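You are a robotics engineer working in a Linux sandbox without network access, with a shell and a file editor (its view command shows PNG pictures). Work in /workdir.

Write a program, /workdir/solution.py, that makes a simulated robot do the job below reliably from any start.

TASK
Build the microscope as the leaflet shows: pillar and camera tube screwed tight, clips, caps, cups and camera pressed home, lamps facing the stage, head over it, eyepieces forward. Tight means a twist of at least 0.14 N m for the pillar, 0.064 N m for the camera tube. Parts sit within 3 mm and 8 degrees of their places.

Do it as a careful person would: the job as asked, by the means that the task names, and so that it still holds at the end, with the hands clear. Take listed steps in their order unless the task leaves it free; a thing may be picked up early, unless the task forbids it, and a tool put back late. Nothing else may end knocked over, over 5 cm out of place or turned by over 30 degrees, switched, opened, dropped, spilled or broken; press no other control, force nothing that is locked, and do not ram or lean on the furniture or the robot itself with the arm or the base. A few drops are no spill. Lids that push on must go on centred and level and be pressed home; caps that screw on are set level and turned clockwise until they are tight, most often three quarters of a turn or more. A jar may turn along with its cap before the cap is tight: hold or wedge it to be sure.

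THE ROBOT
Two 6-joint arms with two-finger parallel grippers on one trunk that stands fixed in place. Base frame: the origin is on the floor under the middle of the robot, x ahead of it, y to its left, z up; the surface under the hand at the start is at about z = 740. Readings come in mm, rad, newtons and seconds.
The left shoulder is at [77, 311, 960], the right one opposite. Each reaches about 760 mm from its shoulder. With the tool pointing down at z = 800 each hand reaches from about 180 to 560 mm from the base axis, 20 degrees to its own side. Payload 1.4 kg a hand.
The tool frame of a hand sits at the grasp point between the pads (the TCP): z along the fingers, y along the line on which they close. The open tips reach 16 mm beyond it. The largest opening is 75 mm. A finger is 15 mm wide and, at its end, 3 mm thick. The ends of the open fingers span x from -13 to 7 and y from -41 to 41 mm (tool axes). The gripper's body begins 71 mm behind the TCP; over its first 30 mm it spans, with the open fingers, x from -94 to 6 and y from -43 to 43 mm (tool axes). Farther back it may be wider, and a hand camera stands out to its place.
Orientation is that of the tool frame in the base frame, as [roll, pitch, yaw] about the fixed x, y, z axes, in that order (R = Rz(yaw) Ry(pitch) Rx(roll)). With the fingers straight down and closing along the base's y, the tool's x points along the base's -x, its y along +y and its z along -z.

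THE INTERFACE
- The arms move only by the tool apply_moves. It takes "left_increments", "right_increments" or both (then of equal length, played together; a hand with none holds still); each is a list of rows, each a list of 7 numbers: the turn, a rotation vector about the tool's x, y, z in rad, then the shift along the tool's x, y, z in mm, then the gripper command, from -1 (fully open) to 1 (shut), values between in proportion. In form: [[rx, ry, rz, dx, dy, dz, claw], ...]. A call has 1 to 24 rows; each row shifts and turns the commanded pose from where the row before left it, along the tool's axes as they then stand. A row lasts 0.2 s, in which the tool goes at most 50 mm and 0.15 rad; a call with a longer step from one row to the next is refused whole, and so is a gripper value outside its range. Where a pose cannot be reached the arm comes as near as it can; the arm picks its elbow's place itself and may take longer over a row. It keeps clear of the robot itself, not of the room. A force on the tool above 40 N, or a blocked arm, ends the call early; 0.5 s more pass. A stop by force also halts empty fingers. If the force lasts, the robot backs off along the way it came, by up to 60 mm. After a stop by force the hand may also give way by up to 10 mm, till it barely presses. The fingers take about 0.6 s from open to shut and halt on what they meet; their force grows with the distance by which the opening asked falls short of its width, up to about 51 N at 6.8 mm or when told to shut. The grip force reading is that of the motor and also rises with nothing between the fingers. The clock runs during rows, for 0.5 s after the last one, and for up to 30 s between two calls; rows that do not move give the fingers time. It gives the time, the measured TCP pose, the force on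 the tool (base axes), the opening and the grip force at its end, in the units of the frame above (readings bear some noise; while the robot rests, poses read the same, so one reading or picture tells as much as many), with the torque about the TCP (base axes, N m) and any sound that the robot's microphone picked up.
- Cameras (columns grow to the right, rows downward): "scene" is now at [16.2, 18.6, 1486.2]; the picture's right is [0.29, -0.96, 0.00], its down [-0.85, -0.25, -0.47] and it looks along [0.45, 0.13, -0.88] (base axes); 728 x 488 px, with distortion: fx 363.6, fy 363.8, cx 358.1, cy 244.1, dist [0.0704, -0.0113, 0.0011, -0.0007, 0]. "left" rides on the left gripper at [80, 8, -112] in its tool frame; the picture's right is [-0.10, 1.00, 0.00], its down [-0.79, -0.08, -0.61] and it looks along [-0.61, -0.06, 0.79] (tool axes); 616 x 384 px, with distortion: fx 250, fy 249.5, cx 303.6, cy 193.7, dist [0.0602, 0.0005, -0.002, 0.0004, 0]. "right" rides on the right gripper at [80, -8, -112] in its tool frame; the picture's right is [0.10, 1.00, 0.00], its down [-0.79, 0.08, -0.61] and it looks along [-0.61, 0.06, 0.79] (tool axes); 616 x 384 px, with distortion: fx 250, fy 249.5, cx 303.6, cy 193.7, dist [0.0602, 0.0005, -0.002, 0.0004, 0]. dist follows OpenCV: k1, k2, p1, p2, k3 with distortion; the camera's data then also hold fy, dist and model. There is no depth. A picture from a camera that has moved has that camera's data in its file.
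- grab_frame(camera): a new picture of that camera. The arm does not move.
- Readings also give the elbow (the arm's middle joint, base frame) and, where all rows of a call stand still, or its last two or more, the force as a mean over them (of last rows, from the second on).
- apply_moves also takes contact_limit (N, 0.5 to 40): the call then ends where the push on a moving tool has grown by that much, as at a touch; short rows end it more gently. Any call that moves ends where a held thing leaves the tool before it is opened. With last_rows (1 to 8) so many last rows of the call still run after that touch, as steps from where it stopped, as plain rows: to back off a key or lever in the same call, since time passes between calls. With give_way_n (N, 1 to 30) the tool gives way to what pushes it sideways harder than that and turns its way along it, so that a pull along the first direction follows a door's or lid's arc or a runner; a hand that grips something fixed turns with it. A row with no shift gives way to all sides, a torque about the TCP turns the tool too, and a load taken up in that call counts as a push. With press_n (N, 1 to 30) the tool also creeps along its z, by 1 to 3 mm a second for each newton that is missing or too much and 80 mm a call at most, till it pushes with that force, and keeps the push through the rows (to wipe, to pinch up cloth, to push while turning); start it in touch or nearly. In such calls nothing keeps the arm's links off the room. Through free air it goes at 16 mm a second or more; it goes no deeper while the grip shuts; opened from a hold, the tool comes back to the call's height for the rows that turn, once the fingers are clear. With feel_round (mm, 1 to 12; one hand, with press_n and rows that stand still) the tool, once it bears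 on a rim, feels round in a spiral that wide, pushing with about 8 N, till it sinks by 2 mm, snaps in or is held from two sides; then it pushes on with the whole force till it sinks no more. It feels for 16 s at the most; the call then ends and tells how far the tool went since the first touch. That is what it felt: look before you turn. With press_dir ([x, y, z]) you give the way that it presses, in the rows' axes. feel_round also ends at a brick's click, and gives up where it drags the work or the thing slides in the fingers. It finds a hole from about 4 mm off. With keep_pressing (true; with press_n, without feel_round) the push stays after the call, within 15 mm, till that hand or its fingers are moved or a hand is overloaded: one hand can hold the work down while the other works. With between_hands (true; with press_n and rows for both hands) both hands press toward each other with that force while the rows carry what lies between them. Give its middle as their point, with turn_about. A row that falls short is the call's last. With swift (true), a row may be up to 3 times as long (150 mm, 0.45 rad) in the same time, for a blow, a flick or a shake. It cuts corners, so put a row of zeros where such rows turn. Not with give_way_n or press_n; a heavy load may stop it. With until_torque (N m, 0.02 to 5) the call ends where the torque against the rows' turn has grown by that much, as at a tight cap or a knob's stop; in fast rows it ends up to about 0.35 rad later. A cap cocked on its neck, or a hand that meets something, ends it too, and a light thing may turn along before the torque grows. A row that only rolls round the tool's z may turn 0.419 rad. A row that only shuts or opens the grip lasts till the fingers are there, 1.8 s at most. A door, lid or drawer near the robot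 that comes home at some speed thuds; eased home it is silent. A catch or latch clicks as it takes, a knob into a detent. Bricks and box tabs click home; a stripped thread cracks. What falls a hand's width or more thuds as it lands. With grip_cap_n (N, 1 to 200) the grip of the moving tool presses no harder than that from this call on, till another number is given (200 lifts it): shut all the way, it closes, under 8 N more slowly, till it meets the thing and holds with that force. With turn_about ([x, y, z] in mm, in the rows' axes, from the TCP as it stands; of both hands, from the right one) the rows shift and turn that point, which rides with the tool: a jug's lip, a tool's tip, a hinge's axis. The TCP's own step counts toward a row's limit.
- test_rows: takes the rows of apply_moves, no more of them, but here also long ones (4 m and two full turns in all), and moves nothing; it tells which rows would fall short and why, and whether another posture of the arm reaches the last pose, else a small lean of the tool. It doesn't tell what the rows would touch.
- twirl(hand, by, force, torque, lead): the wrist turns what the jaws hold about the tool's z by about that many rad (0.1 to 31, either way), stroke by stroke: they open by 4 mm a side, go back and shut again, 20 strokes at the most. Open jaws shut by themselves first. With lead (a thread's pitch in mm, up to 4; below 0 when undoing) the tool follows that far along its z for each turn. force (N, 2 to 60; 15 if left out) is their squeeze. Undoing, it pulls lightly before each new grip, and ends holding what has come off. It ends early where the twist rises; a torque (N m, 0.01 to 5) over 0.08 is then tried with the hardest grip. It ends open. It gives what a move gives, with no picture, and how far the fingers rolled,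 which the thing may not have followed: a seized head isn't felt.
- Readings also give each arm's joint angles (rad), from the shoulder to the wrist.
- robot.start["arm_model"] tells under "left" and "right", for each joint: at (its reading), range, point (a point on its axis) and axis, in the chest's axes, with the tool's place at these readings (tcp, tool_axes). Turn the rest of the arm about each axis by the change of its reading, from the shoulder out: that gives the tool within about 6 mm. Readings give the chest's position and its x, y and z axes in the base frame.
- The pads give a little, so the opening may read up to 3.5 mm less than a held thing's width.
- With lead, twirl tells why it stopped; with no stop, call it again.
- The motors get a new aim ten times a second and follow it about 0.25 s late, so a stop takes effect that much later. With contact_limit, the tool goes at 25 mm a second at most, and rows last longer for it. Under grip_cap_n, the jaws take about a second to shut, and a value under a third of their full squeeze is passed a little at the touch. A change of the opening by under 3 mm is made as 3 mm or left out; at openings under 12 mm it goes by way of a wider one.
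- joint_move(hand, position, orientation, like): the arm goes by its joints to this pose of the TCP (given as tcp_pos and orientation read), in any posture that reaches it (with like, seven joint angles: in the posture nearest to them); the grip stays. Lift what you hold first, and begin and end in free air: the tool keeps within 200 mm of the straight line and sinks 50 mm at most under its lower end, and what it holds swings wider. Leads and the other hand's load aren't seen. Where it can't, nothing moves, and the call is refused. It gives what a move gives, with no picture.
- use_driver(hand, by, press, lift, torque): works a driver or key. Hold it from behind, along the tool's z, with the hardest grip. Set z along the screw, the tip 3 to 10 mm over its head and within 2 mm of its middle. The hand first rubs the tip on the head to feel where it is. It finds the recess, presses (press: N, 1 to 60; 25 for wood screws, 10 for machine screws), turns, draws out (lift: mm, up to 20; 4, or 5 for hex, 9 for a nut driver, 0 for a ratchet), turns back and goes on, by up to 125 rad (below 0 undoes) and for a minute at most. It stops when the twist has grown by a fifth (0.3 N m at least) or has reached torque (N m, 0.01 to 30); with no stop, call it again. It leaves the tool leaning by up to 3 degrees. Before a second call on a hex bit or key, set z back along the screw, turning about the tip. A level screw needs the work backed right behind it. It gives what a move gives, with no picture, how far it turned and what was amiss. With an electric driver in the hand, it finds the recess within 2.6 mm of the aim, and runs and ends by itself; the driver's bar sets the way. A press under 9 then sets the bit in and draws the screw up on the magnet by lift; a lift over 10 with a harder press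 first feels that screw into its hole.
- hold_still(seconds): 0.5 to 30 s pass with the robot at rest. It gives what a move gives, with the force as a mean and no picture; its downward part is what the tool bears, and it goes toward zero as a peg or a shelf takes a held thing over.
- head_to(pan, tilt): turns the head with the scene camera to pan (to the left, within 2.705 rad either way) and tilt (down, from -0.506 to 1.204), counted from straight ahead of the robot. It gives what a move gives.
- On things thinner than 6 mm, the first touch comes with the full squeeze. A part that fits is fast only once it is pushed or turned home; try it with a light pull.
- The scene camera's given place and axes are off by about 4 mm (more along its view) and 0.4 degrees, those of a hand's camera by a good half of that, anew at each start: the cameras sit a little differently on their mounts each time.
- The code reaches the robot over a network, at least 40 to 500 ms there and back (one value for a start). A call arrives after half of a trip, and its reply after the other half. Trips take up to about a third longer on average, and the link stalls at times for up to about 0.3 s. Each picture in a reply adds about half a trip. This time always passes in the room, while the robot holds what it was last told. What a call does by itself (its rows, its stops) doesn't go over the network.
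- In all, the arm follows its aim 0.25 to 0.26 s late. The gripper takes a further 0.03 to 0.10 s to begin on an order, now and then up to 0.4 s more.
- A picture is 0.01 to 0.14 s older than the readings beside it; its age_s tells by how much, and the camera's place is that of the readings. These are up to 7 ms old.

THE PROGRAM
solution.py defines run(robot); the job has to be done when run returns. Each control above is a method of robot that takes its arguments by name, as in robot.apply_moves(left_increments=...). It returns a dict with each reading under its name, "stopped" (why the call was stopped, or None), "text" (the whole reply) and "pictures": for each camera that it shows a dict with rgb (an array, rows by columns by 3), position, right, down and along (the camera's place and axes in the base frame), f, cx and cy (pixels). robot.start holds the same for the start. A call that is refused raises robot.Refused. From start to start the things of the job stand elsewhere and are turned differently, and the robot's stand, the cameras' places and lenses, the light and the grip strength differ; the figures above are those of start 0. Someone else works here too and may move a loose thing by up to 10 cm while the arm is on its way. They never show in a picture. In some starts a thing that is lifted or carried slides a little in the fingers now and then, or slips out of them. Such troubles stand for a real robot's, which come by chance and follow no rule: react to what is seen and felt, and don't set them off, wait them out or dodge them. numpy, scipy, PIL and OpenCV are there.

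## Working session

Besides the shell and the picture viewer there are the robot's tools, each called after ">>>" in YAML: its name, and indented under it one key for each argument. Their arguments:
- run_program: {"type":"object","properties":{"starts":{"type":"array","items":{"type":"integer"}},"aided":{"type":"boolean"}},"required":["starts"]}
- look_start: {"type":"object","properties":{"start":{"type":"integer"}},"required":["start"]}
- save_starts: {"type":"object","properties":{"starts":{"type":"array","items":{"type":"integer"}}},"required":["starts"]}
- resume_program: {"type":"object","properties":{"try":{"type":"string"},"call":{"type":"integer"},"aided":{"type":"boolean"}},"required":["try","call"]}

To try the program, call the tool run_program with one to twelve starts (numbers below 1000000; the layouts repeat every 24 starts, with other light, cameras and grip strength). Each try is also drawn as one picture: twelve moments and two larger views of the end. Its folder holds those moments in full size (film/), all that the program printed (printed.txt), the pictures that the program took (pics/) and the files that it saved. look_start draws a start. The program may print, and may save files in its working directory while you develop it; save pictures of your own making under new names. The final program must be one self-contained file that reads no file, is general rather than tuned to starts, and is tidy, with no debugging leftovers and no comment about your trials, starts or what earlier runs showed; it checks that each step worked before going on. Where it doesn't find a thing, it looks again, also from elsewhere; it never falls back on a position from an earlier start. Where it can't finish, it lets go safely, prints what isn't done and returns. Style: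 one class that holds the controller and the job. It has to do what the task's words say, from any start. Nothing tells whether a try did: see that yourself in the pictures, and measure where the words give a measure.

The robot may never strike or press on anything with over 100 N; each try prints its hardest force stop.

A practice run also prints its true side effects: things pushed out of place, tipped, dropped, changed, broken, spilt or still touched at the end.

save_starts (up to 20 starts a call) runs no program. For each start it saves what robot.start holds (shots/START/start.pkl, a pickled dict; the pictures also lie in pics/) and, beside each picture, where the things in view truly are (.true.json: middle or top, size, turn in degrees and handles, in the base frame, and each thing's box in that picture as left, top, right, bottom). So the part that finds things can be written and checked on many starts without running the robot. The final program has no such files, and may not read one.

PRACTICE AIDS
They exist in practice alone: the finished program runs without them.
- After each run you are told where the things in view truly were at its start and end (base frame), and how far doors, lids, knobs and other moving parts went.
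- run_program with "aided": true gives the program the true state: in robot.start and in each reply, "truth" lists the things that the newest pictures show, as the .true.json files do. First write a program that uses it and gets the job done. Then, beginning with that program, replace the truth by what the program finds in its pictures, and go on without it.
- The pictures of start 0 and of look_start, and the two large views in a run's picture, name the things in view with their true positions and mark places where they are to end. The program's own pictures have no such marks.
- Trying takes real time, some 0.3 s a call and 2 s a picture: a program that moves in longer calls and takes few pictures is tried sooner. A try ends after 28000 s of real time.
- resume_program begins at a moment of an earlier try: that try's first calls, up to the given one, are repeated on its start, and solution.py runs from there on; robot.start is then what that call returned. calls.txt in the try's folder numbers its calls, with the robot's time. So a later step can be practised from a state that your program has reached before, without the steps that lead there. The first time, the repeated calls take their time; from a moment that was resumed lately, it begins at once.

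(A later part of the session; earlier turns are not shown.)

```bash
cd /workdir; wc -l src/*.py
```

```text
   103 src/a_geometry.py
   185 src/b_shapes.py
    95 src/c_parts.py
   190 src/d_picture.py
   130 src/e_kinematics.py
   243 src/f_belief.py
   146 src/g_grips.py
   329 src/h_space.py
   331 src/i_finder.py
   267 src/k_control.py
   211 src/l_seeing.py
   577 src/m_job.py
  2807 total
```

```bash
cd /workdir; cat src/m_job.py
```

```text
    # ------------------------------------------------------------ taking and leaving parts

    def grasp(self, part, leg, squeeze=None):
        """Takes a part with a leg's grip, after a close look at it and at what lies round it."""
        belief, hand, width = self.belief, leg.hand, min(leg.width + leg.spare, 75)
        self.park(OTHER[hand])
        self.narrow(hand, width)
        self.tried = belief.pose(part) @ leg.take
        self.go(hand, belief.pose(part) @ leg.take @ frame(-35 * Z))
        self.open(hand, width)
        self.review(hand, part)
        self.slide(hand, belief.pose(part) @ leg.take @ frame(-14 * Z))
        self.review(hand, part, wide=False)
        tool = belief.pose(part) @ leg.take
        self.settle(hand, tool @ frame(-5 * Z), tolerance=2.5)
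        miss = self.settle(hand, tool, tolerance=1.0 if part.shape.radius < 32 or part.kind in ("plate", "lamp") else 2.0)
        if np.linalg.norm(miss[:3]) > 5:
            raise Trouble(f"something is in the way at the {part.kind}")
        width = self.shut(hand, squeeze or SQUEEZE.get(part.kind, 50))
        self.note("grasp", part.kind, miss, width, leg.width)
        if not -4.5 - 10 * (part.kind == "cup") < width - leg.width < 3:
            self.let_go(hand, leg.width + leg.spare - width)
            if part.seat is None:
                self.lose(part)
            raise Trouble(f"the {part.kind} is not in the grip")

    def hold(self, part, leg):
        """From now on a part rides with the hand whose fingers have shut on it and lined it up."""
        belief, hand = self.belief, leg.hand
        belief.hand_over(part, hand)
        part.pose = turned(part.pose, swing(part.pose[:3, :3] @ leg.grip[:3, 1], Y), apply(part.pose, leg.point))
        part.pose = shifted(part.pose, -apply(part.pose, leg.point)[1] * Y)
        part.pinched, self.gripped = leg.point, belief.width[hand]
        belief.loosen(part, belief.in_grip(part, (0.6, 20, 0.6), (20, 2, 20)))
        slopes = both(belief.pose(hand)).T @ belief.between(part, hand, apply(belief.pose(part), leg.point))
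        belief.constrain(slopes[[1, 3, 5]], np.zeros(3), np.array([0.3, 0.012, 0.012]))
        if part.kind in ("clip", "lamp"):
            roll = lever(belief.pose(part)[:3, :3] @ (part.shape.middle - leg.point))[:, 3:] @ belief.pose(part)[:3, 2]
            belief.loosen(part, np.outer(roll, roll) * (2 * DEG) ** 2)

    def pick_up(self, part, leg):
        self.grasp(part, leg)
        self.hold(part, leg)
        self.slide(leg.hand, shifted(self.belief.pose(leg.hand), leg.start.out))
        self.check_hold(part)

    def check_hold(self, part, *others, wide=False):
        """Sees that a part is still in the hand and how it sits there, and that these other things have not moved."""
        hand = part.holder
        share = self.review(hand, part, *others, wide=wide)
        self.note("held", share, self.belief.width[hand])
        if self.belief.width[hand] < 0.5 * self.gripped:
            raise Trouble(f"the {part.kind} has slipped out")

    def let_go(self, hand, spare):
        """Opens the fingers and draws them back."""
        self.open(hand, self.belief.width[hand] + spare + 1)
        self.back_off(hand, 35)

    def set_down(self, part, goal):
        belief, hand = self.belief, part.holder
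        self.go(hand, shifted(goal, (22 + 12 * self.heavy(hand)) * Z) @ inverse(part.pose))
        self.check_hold(part, wide=True)
        self.slide(hand, shifted(goal, 5 * Z) @ inverse(part.pose))
        self.settle(hand, shifted(goal, 3 * Z) @ inverse(part.pose), tolerance=2)
        low = apply(belief.pose(part), part.shape.cloud)
        low = low[low[:, 2].argmin()]
        self.dip(hand, low, Z, low[2] - apply(goal, part.shape.cloud)[:, 2].min() + 0.5)
        pose = belief.pose(part)
        self.note("down", difference(pose, goal))
        belief.hand_over(part, None)
        belief.pin(part, frame([*pose[:2, 3], goal[2, 3]], goal[:3, :3]), np.zeros((6, 6)))
        belief.loosen(part, doubt((2.5, 2.5, 0.4), (1.5, 1.5, 5)))
        self.let_go(hand, 8 + 11 * (part.kind == "cup"))
        self.review(hand, part, wide=False)

    def put_aside(self, part, *clear):
        """Lays a held part on a free place of the mat, well away from the points to keep clear."""
        belief = self.belief
        goal = best_goal(belief, part, table_stops(belief, part, clear))[2]
        if goal is not None:
            return self.set_down(part, goal)
        goal = best_goal(belief, part, last_resorts(belief, part))[2]
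        if goal is None:
            raise Trouble(f"there is no place to lay the {part.kind} down")
        self.set_down(part, goal)
        self.lose(part)
        raise Trouble(f"the {part.kind} could not be laid down flat")

    def make_room(self, part, things):
        """Moves the first of these things that a hand can take away from a part. Tells whether there was one."""
        spot = apply(self.belief.pose(part), part.shape.middle)
        for thing in things:
            _, legs = plan(self.belief, thing, table_stops(self.belief, thing, [spot]))
            self.note("room", thing.kind, len(legs))
            if legs:
                self.pick_up(thing, legs[0])
                self.put_aside(thing, spot)
                return True
        return False

    # ------------------------------------------------------------ putting parts in

    def home(self, seat):
        return self.belief.pose(seat.parent) @ seat.pose

    def tip(self, part):
        return apply(self.belief.pose(part), part.shape.low[2] * Z)

    def offset(self, part, seat):
        """Where a part's lower end is against where it is when home, in the seat's axes."""
        return apply(inverse(self.home(seat)), self.tip(part)) - part.shape.low[2] * Z

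    def yaw(self, part, seat, folds=None):
        """By how much a part is turned from the way it has to face in its seat."""
        axes, folds = (inverse(self.home(seat)) @ self.belief.pose(part))[:3, :3], folds or (4 if part.kind == "camera" else 1)
        return wrap(folds * math.atan2(axes[1, 0] - axes[0, 1], axes[0, 0] + axes[1, 1])) / folds

    def tool_for(self, part, seat, offset, yaw=None):
        """The tool's pose that puts a held part square to its seat, by this offset in the seat's axes from home."""
        yaw = self.yaw(part, seat, 1) if yaw is None else yaw
        return self.home(seat) @ frame(offset, spin(2, yaw)) @ inverse(part.pose)

    def watch(self, part, seat, eyes, slides=True):
        """Sees with these cameras how a held part stands to its seat."""
        shares = [self.look(eye, seat.parent, part, slides=slides) for eye in eyes]
        shares and self.note("watch", [(s[part], s[seat.parent]) for s in shares], self.offset(part, seat))
        seen = [share[seat.parent] for share in shares if share[seat.parent] is not None]
        if seen and max(seen) < 0.3:
            raise Trouble(f"the {seat.parent.kind} is not seen where it was")

    def witness(self, hand, seat):
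        """Brings the other hand's camera to see a seat's mouth from the side. Gives the cameras that see it."""
        home = self.home(seat)
        mouth, axis = apply(home, (SHAPES[seat.kind].low[2] + seat.entry) * Z), home[:3, 2]
        sight = unit(mouth - apply(self.belief.pose(hand), [80, 0, -112]))
        targets = [mouth + up * axis + 6 * side for up in (1, 8, 16) for side in (X, Y, -X, -Y)]
        return [hand] if self.vantage(OTHER[hand], targets, 170, (15, 50), [sight, axis]) is None else [hand, OTHER[hand]]

    def poise(self, part, seat, spot, yaw):
        """Holds a part where a dip of the shoulder takes it to this spot at its seat's mouth."""
        hand, home = part.holder, self.home(seat)
        fall = self.fall(hand, self.tip(part))
        offset = np.append(spot, seat.entry) + 3.2 * (fall @ home[:3, :3]) / (fall @ home[:3, 2])
        miss = self.settle(hand, self.tool_for(part, seat, offset, yaw), apply(home, offset + part.shape.low[2] * Z),
                           unit(fall), 0.55 * seat.catch)
        self.note("poised", spot, miss)
        if np.linalg.norm(miss[:3]) > 5 + seat.catch:
            raise Trouble(f"something is in the way of the {part.kind}")

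    def push(self, part, seat, forces):
        """Pushes a held part toward its seat with one force after another. Gives how far it still is from home."""
        tool = self.tool_for(part, seat, self.offset(part, seat) * Z)
        self.bear(part.holder, [tool] * len(forces), self.tip(part), -np.outer(forces, self.home(seat)[:3, 2]))
        self.note("push", max(forces), self.offset(part, seat), np.array(self.reply[part.holder + "_wrist_force"]))
        return self.offset(part, seat)[2]

    def enter(self, part, seat, yaw):
        """Brings a held part into the mouth of its seat, trying spot after spot round where it is seen."""
        hand, axis, misses = part.holder, self.home(seat)[:3, 2], np.zeros((0, 2))
        self.tried, swings = self.tool_for(part, seat, 0 * Z, yaw), seat.on not in ("base", "pillar")
        self.go(hand, self.tool_for(part, seat, (seat.entry + 14 + 14 * self.heavy(hand)) * Z, yaw))
        self.check_hold(part, seat.parent)
        eyes = self.witness(hand, seat)
        if self.heavy(hand):
            self.watch(part, seat, eyes)
            self.settle(hand, self.tool_for(part, seat, (seat.entry + 17) * Z, yaw), tolerance=3)
        self.slide(hand, self.tool_for(part, seat, (seat.entry + 7) * Z, yaw), 4)
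        self.heard.clear()
        for count in range(14):
            before = self.offset(part, seat)
            self.watch(part, seat, eyes if count % 3 == 0 else eyes[:swings])
            misses += (self.offset(part, seat) - before)[:2] * (not swings)
            self.poise(part, seat, likeliest(misses, seat.catch), yaw)
            self.dip(hand, self.tip(part), axis, self.offset(part, seat)[2] - seat.entry + min(seat.free, 2.8))
            landed = self.offset(part, seat)[:2]
            self.note("dipped", seat.entry, self.offset(part, seat))
            if seat.drop:
                self.watch(part, seat, eyes, slides=False)
                if count > 1 or np.linalg.norm(self.offset(part, seat)[:2]) < 0.8:
                    return
            else:
                misses = np.vstack([misses, landed])
                if self.push(part, seat, [1, 2, 3, 3]) < seat.entry - 0.55 * seat.free and self.is_in(part, seat, eyes):
                    return
                self.push(part, seat, [1, 0])
            self.dip(hand, self.tip(part), axis, self.offset(part, seat)[2] - seat.entry - 3)
            self.unsettle(seat.parent, 1.0)
        raise Trouble(f"the {part.kind} does not go in")

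    def is_in(self, part, seat, eyes):
        """Sees whether a held part that has sunk has gone into its seat rather than beside it."""
        self.unsettle(seat.parent, 1.0)
        self.watch(part, seat, eyes, slides=False)
        *aside, height = self.offset(part, seat)
        return self.snapped() or (-3 < height < seat.entry - 0.4 * seat.free and math.hypot(*aside) < 1.2 + (seat.free + seat.catch) / 2)

    def lower(self, part, seat, yaw):
        """Slides a held part down to its seat, pushing harder while it sticks. Gives how far it still is from home."""
        height, force = self.offset(part, seat)[2], 2.0
        while height > (1.2 if force < 6 else 2.5) and force < 15:
            heights = np.linspace(height, max(height - 30, -0.5), 3 + int(min(height, 30) / 5))
            path = [self.tool_for(part, seat, h * Z, yaw) for h in heights]
            self.bear(part.holder, path, self.tip(part), -force * self.home(seat)[:3, 2])
            height, before = self.offset(part, seat)[2], height
            force += 3 if height > (before + heights[-1]) / 2 else 0
            self.note("lowered", force, self.offset(part, seat), np.array(self.reply[part.holder + "_wrist_force"]))
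        self.push(part, seat, [force, force + 1, force + 1])
        return self.push(part, seat, [force / 2, 0])

    def snapped(self):
        return any("snap" in sound or "click" in sound for sound in self.heard)

    def press(self, seat, push):
        """Has a hand push harder and harder till a part is heard to snap into its seat, in short spells so that the soft
        arm does not count as blocked. Push takes a list of forces, and gives how far from home the part then seems to be."""
        for force in (6, 9, 12, 15, 18, 21, 24):
            pulse = np.minimum(force, [8, 4 + force / 2, force, force, force, 4 + force / 2, 8])
            try:
                if self.snapped() or push(pulse) < -4:
                    break
            except Trouble:
                if "blocked" not in str(self.reply["stopped"]):
                    break
        with contextlib.suppress(Trouble):
            push([4, 2, 0])
        seat.fast = self.snapped()

    def touch(self, part, seat):
        """Brings a hand's fingertips to just over a seated part's top. Gives the hand, its pose on the top, and that point."""
        belief, found = self.belief, best_stamp(self.belief, part)
        if found is None:
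            raise Trouble(f"no hand can press the {part.kind} home")
        (hand, touch), (height, width), axis = found, TOPS[part.kind], self.home(seat)[:3, 2]
        self.note("stamp", hand, angle(touch[:3, 2], -Z) / DEG)
        self.park(OTHER[hand])
        self.narrow(hand, width)
        self.tried = belief.pose(part) @ touch
        self.go(hand, belief.pose(part) @ frame(12 * Z) @ touch)
        self.open(hand, width)
        self.review(hand, part, wide=False)
        top, tool = apply(belief.pose(part), height * Z), belief.pose(part) @ touch
        self.settle(hand, shifted(tool, 2.5 * axis), top + 2.5 * axis, axis, 0.9 + bool(seat.drop))
        return hand, tool, top

    def bed(self, part, seat):
        """Rubs a disc round with the fingertips till it lies flat, since it may have come to lie on the rim of its recess."""
        for leeway in (1, 1.3, 1.6):
            hand, tool, top = self.touch(part, seat)
            inward = math.atan2(*(self.home(seat)[:2, 3] - self.belief.pose(part)[:2, 3])[::-1])
            circle = spin(2, inward + np.repeat(np.arange(9), 2) * math.pi / 4) @ [2.5, 0, -3]
            forces = np.vstack([-np.outer([1, 2, 3, 3], Z), circle, -np.outer([3, 2, 0], Z)])
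            self.bear(hand, [tool] * len(forces), top, forces)
            self.note("rubbed", difference(self.belief.pose(hand), tool))
            self.withdraw(hand, 30 * Z, 30 * unit(Z - self.belief.pose(hand)[:3, 2]))
            self.seat_down(part, seat, 0)
            self.confirm(part, seat, hand)
            seat.fast = np.linalg.norm(self.offset(part, seat)) < 1.2 * leeway and angle(part.pose[:3, 2], Z) < 1.7 * DEG * leeway
            if seat.fast:
                return self.seat_down(part, seat, 0)
        raise Trouble(f"the {part.kind} does not lie flat in its recess")

    def stamp(self, part, seat):
< truncated lines 264-291 >
... about this angle, and those that bear it a little."""
        if part.kind in SWIVELS:
            part.pose, span = about_z(part.pose, yaw), self.belief.span(part)
            self.belief.covariance[span, span] += doubt(0.15, (0.3 * part.seat.lean, 0.3 * part.seat.lean, degrees))
        if part.seat:
            self.unsettle(part.seat.parent, min(degrees, 2))

    def confirm(self, part, seat, hand):
        """Sees how a part sits in its seat. If it has slid off or fallen, it counts as loose again."""
        belief, sights, axes = self.belief, [], both(self.home(seat))
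        perched, swivels = seat.entry < 12 and not seat.fast, part.kind in SWIVELS
        guesses = [(axes @ doubt((1, 1, 4), (3, 3, 10 * swivels)) @ axes.T, 0.12)] + [(doubt((5, 5, 8), 15), 0.2)] * perched
        while True:
            share = self.look(hand, seat.parent, part)[part]
            if share is not None and share < 0.55:
                if (swivels and self.retrace(part, np.arange(-6, 7) * 9 * DEG)) or (not seat.fast and self.refit(part, guesses, 0.55)):
                    share = self.fit(part)
            *aside, height = self.offset(part, seat)
            tilt = angle(part.pose[:3, 2], seat.pose[:3, 2])
            self.note("confirm", part.kind, share, self.offset(part, seat), "tilt", tilt / DEG, "yaw", self.yaw(part, seat) / DEG)
            gone = (share or 0) < 0.4 and perched and lacks(belief, hand, self.view.picture, part)
            if gone or (perched and (math.hypot(*aside) > 3.5 or tilt > 10 * DEG)):
                belief.hand_over(part, None)
                seat.part, part.seat, part.turns = None, None, 0.0
                if gone:
                    self.lose(part)
                raise Trouble(f"the {part.kind} does not sit in its place")
            if (share or 0) > 0.4 or len(sights) == 2:
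                return
            sights.append(self.vantage(hand, apply(belief.pose(part), part.shape.middle), 160, (25, 70), sights))
            if sights[-1] is None:
                return

    def bring(self, part, seat):
        """Takes a loose part to its seat, by way of the table where the grip has to change, and puts it in."""
        belief = self.belief
        for _ in range(7):
            cost, legs = plan(belief, part, seat_stops(belief, part, seat))
            self.note("plan", part.kind, cost, [(leg.hand, np.degrees(angle((leg.goal @ leg.grip)[:3, 2], -Z))) for leg in legs])
            near, upon = neighbours(belief, part)
            if self.make_room(part, upon) or self.present(part, seat, min(cost - 3, 12)) or (not legs and self.make_room(part, near)):
                continue
            if not legs:
                raise Trouble(f"no hand reaches the {part.kind} and its seat")
            leg = legs[0]
            self.pick_up(part, leg)
            _, stop, goal = best_goal(belief, part, seat_stops(belief, part, seat) if leg.end.seated else [leg.end])
            if stop is None:
                belief.failed.append(leg.goal @ leg.grip)
                self.put_aside(part)
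            elif stop.seated:
                break
            else:
                self.set_down(part, goal)
        else:
            raise Trouble(f"the {part.kind} cannot be taken the right way")
        yaw = rotvec(inverse(self.home(seat)) @ goal)[2]
        self.enter(part, seat, yaw)
        self.finish(part, seat, yaw)

    def finish(self, part, seat, yaw):
        """Takes a held part that has entered its seat as far in as it goes, and leaves it there."""
        hand, height = part.holder, 1.5 * (seat.fit == "press")
        with contextlib.suppress(Trouble):
            self.park(OTHER[hand])
            if seat.fit == "press":
                self.press(seat, lambda forces: self.push(part, seat, forces))
            elif seat.fit == "screw":
                height = SCREWS[part.kind].turns * SCREWS[part.kind].lead
                self.push(part, seat, [4, 4, 2, 0])
            elif not seat.drop:
                height = self.lower(part, seat, yaw)
        self.seat_down(part, seat, 0 if seat.fast or (seat.fit is None and height < 2.5) else height)
        self.let_go(hand, 7)
        self.confirm(part, seat, hand)

    # ------------------------------------------------------------ turning parts in their seats

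    def take_to_turn(self, part, yaw, squeeze=None):
        """Grips a seated part for turning it. Gives the leg, the part's axis as a pose at the pads, and the tool's arc."""
        found = best_stroke(self.belief, part, yaw)
        if found is None:
            raise Trouble(f"no hand can turn the {part.kind}")
        leg, stroke = found
        self.note("stroke", part.kind, leg.hand, yaw / DEG, stroke / DEG, angle((self.belief.pose(part) @ leg.take)[:3, 2], -Z) / DEG, leg.point)
        self.grasp(part, leg, squeeze)
        return leg, self.belief.pose(part) @ frame(leg.point[2] * Z), stroke

    @staticmethod
    def arc(tool, pivot, yaw):
        shares = np.linspace(0, 1, math.ceil(abs(yaw) / 0.125) + 2)
        return [turned(tool, share * yaw * pivot[:3, 2], pivot[:3, 3]) for share in shares]

    def dragged(self, hand, bearer, stroke):
        """Sees by how much a part that swivels has turned along with a stroke."""
        pose = bearer.pose
        self.unsettle(bearer, 3)
        self.shoot(hand)
        self.retrace(bearer, np.linspace(0, stroke, int(abs(stroke) / (9 * DEG)) + 2)[1:])
        self.look(hand, bearer)
        self.note("dragged", rotvec(inverse(pose) @ bearer.pose)[2] / DEG)
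        return abs(rotvec(inverse(pose) @ bearer.pose)[2])

    def screw(self, part, seat):
        """Turns a part clockwise, stroke by stroke, till the pads slip on it or its bearer turns along with it,
        at a twist well above the one asked for."""
        belief, thread, firm = self.belief, SCREWS[part.kind], 0
        leg, pivot, most = self.take_to_turn(part, -200 * DEG, thread.squeeze)
        hand, start = leg.hand, belief.pose(part) @ leg.take
        centre = pivot[:3, 3]
        while True:
            stroke = -min(-most, max((thread.turns - 0.1 - part.turns) * 2 * math.pi, thread.last))
            arc, twists = self.arc(belief.pose(hand), pivot, stroke), []
            for half in (arc[:len(arc) // 2], arc[len(arc) // 2:]):
                self.bear(hand, [belief.pose(hand), *half, half[-1], half[-1]], pivot[:3, 3], -thread.press * pivot[:3, 2])
                twists.append(-self.twist(hand, pivot))
            self.bear(hand, [belief.pose(hand)] * 2, pivot[:3, 3], np.zeros(3))
            self.open(hand, leg.width + 12)
            part.turns -= stroke / (2 * math.pi)
            part.pose = seat.pose @ frame(max(thread.turns - part.turns, 0) * thread.lead * Z)
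            dragged = self.dragged(hand, seat.parent, stroke) if seat.parent.kind in SWIVELS else 0
            firm = firm + 1 if np.mean(twists) > thread.twist else 0
            self.note("twist", twists, part.turns, self.spy(hand))
            seat.fast = (dragged > 15 * DEG or firm >= thread.strokes) and part.turns > 0.7 * thread.turns
            if seat.fast or dragged > 15 * DEG or part.turns > thread.turns + 2.5:
                break
            pivot = belief.pose(part) @ frame(leg.point[2] * Z)
            tool = shifted(start, pivot[:3, 3] - centre)
            self.follow(hand, [self.reading(hand, pose) for pose in self.arc(tool, pivot, stroke)[::3][::-1]], 45)
            self.settle(hand, tool, tolerance=2)
            self.shut(hand, thread.squeeze)
        self.seat_down(part, seat, 0 if seat.fast else 2)
        self.let_go(hand, 0)
        self.confirm(part, seat, hand)
        if not seat.fast:
            raise Trouble(f"the {part.kind} does not get tight")

    def swivel(self, part, seat, goal=0.0):
        """Turns a seated part till it has the goal's yaw; the camera only the way that keeps its tube tight."""
        belief = self.belief

        def wanted():
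            yaw = goal - self.yaw(part, seat)
            return yaw - math.pi / 2 if part.kind == "camera" and yaw > 0 else yaw

        for count in range(6):
            if abs(goal - self.yaw(part, seat)) < ASKEW[part.kind] * (1 + 0.25 * max(count - 1, 0)) + 0.15 * abs(goal):
                return
            leg, pivot, stroke = self.take_to_turn(part, wanted())
            hand, tool = leg.hand, belief.pose(leg.hand)
            stroke = min(stroke, wanted(), key=abs) if abs(stroke) > 20 * DEG else wanted()
            done = aim = 0.0
            for _ in range(4):
                arc = self.arc(turned(tool, done * pivot[:3, 2], pivot[:3, 3]), pivot, aim + stroke - 2 * done)
                aim += stroke - done
                self.bear(hand, arc + arc[-1:], pivot[:3, 3], -0.5 * pivot[:3, 2])
                done = rotvec(belief.pose(hand) @ inverse(tool)) @ pivot[:3, 2]
                self.note("swivel", stroke / DEG, done / DEG, self.twist(hand, pivot))
                if abs(stroke - done) < 0.4 * ASKEW[part.kind]:
                    break
            self.bear(hand, [belief.pose(hand)] * 2, pivot[:3, 3], np.zeros(3))
            self.unsettle(part, 2 + abs(done) / DEG / 15, done)
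            self.let_go(hand, 9)
            self.confirm(part, seat, hand)
        raise Trouble(f"the {part.kind} does not face the right way")

    def present(self, part, seat, most):
        """Turns the head for the time being, if that brings the cost of filling a seat on it under the most allowed."""
        belief, head = self.belief, self.belief.of("head")[0]
        pose = head.pose
        for yaw in np.array([30, -30, 60, -60]) * DEG if most > 4 and seat.on in ("head", "eyepiece") else ():
            head.pose = about_z(head.seat.pose, yaw)
            cost = plan(belief, part, seat_stops(belief, part, seat))[0]
            head.pose = pose
            if cost < most:
                self.swivel(head, head.seat, yaw)
                return True
        return False

    # ------------------------------------------------------------ the job

    def recover(self):
        """Frees both hands after a step that has not worked."""
        belief = self.belief
        for hand in sorted(SIDE, key=lambda hand: belief.held(hand) is not None):
            part = belief.held(hand)
            if part and belief.width[hand] < 0.5 * self.gripped:
                self.lose(part)
            elif part:
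                self.withdraw(hand, 25 * Z, 45 * Z)
                self.find_all()
                self.put_aside(part)
            if self.room(hand) < 10:
                self.let_go(hand, 8 * (self.claw[hand] == 1))
            self.park(hand)

    def find_all(self):
        """Looks for lost things that have not been searched for since they went missing."""
        for everywhere in (False, True, True):
            if any(thing.lost and thing not in self.missing and (everywhere or thing.clues) for thing in self.belief.things):
                self.search(everywhere)
        self.missing = [thing for thing in self.belief.things if thing.lost]

    def fill(self, seat):
        """Gets one seat's part in, fast and facing the right way."""
        belief = self.belief
        self.find_all()
        if seat.part is None:
            if seat.parent.lost or all(part.lost or part.seat for part in belief.of(seat.kind)):
                self.search(True)
            parts = [part for part in belief.of(seat.kind) if not part.lost and part.seat is None]
            if seat.parent.lost or not parts:
                raise Trouble(f"the {seat.on if parts else seat.kind} is not found")
            self.bring(min(parts, key=lambda part: len(parts) > 1 and plan(belief, part, seat_stops(belief, part, seat))[0]), seat)
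        if seat.fit is None and not seat.drop and self.offset(seat.part, seat)[2] > 2.5:
            self.hold(seat.part, self.take_to_turn(seat.part, STEP)[0])
            self.finish(seat.part, seat, None)
            raise Trouble(f"the {seat.kind} sticks on its way in")
        if seat.drop and not seat.fast:
            self.bed(seat.part, seat)
        if seat.fit == "press" and not seat.fast:
            self.stamp(seat.part, seat)
        if seat.fit == "screw" and not seat.fast:
            self.screw(seat.part, seat)
        if seat.kind in SWIVELS:
            self.swivel(seat.part, seat)

    def achieve(self, seat):
        """Tries to fill a seat, each time in another way. Gives what stood against it last, or None."""
        self.belief.failed.clear()
        for _ in range(8):
            self.tried = None
            try:
                return self.fill(seat)
            except self.setbacks as setback:
                self.note("TROUBLE", setback)
                reason = str(setback)
                self.belief.failed.append(NOWHERE if self.tried is None else self.tried)
            for _ in range(4):
                try:
                    self.recover()
                    break
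                except self.setbacks as setback:
                    self.note("TROUBLE in recovery", setback)
        return reason

    def inspect(self):
        """Sees from both sides how the parts that swivel have come to stand."""
        belief = self.belief
        for part in belief.of(*SWIVELS):
            self.unsettle(part, 2)
        for hand in SIDE:
            self.park(OTHER[hand])
            for kind, rises in (("head", (40, 80)), ("lamp", (25, 50))):
                part = max(belief.of(kind), key=lambda part: SIDE[hand] * belief.pose(part)[1, 3])
                if self.vantage(hand, apply(belief.pose(part), part.shape.middle), 220, rises) is not None:
                    self.look(hand)
        self.note("inspected", [(part.kind, self.yaw(part, part.seat) / DEG) for part in belief.of(*SWIVELS)])

    def build(self):
        """Does the leaflet's steps in their order, and squares up what they have turned."""
        belief, seats = self.belief, [seat for step in self.steps for seat in step]
        self.survey()
        for step in self.steps:
            for i, seat in enumerate(step):
                bearers = [thing for thing in belief.of(seat.on) if thing.seat or seat.on == "base"]
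                if not bearers:
                    continue
                seat.parent = bearers[i % len(bearers)]
                reason = self.achieve(seat)
                if reason:
                    return print(f"Not done: the {seat.kind} and the steps after it, since {reason}.")
            if step[0].kind == "cup":
                with contextlib.suppress(*self.setbacks):
                    self.inspect()
            for seat in reversed(seats) if step[0].kind in ("tube", "cup") else ():
                if seat.part and seat.kind in SWIVELS and self.achieve(seat):
                    print(f"Not done: the {seat.kind} does not face quite the right way.")
        with contextlib.suppress(*self.setbacks):
            self.recover()

    def note(self, *words):
        pass


def run(robot):
    Builder(robot).build()
```

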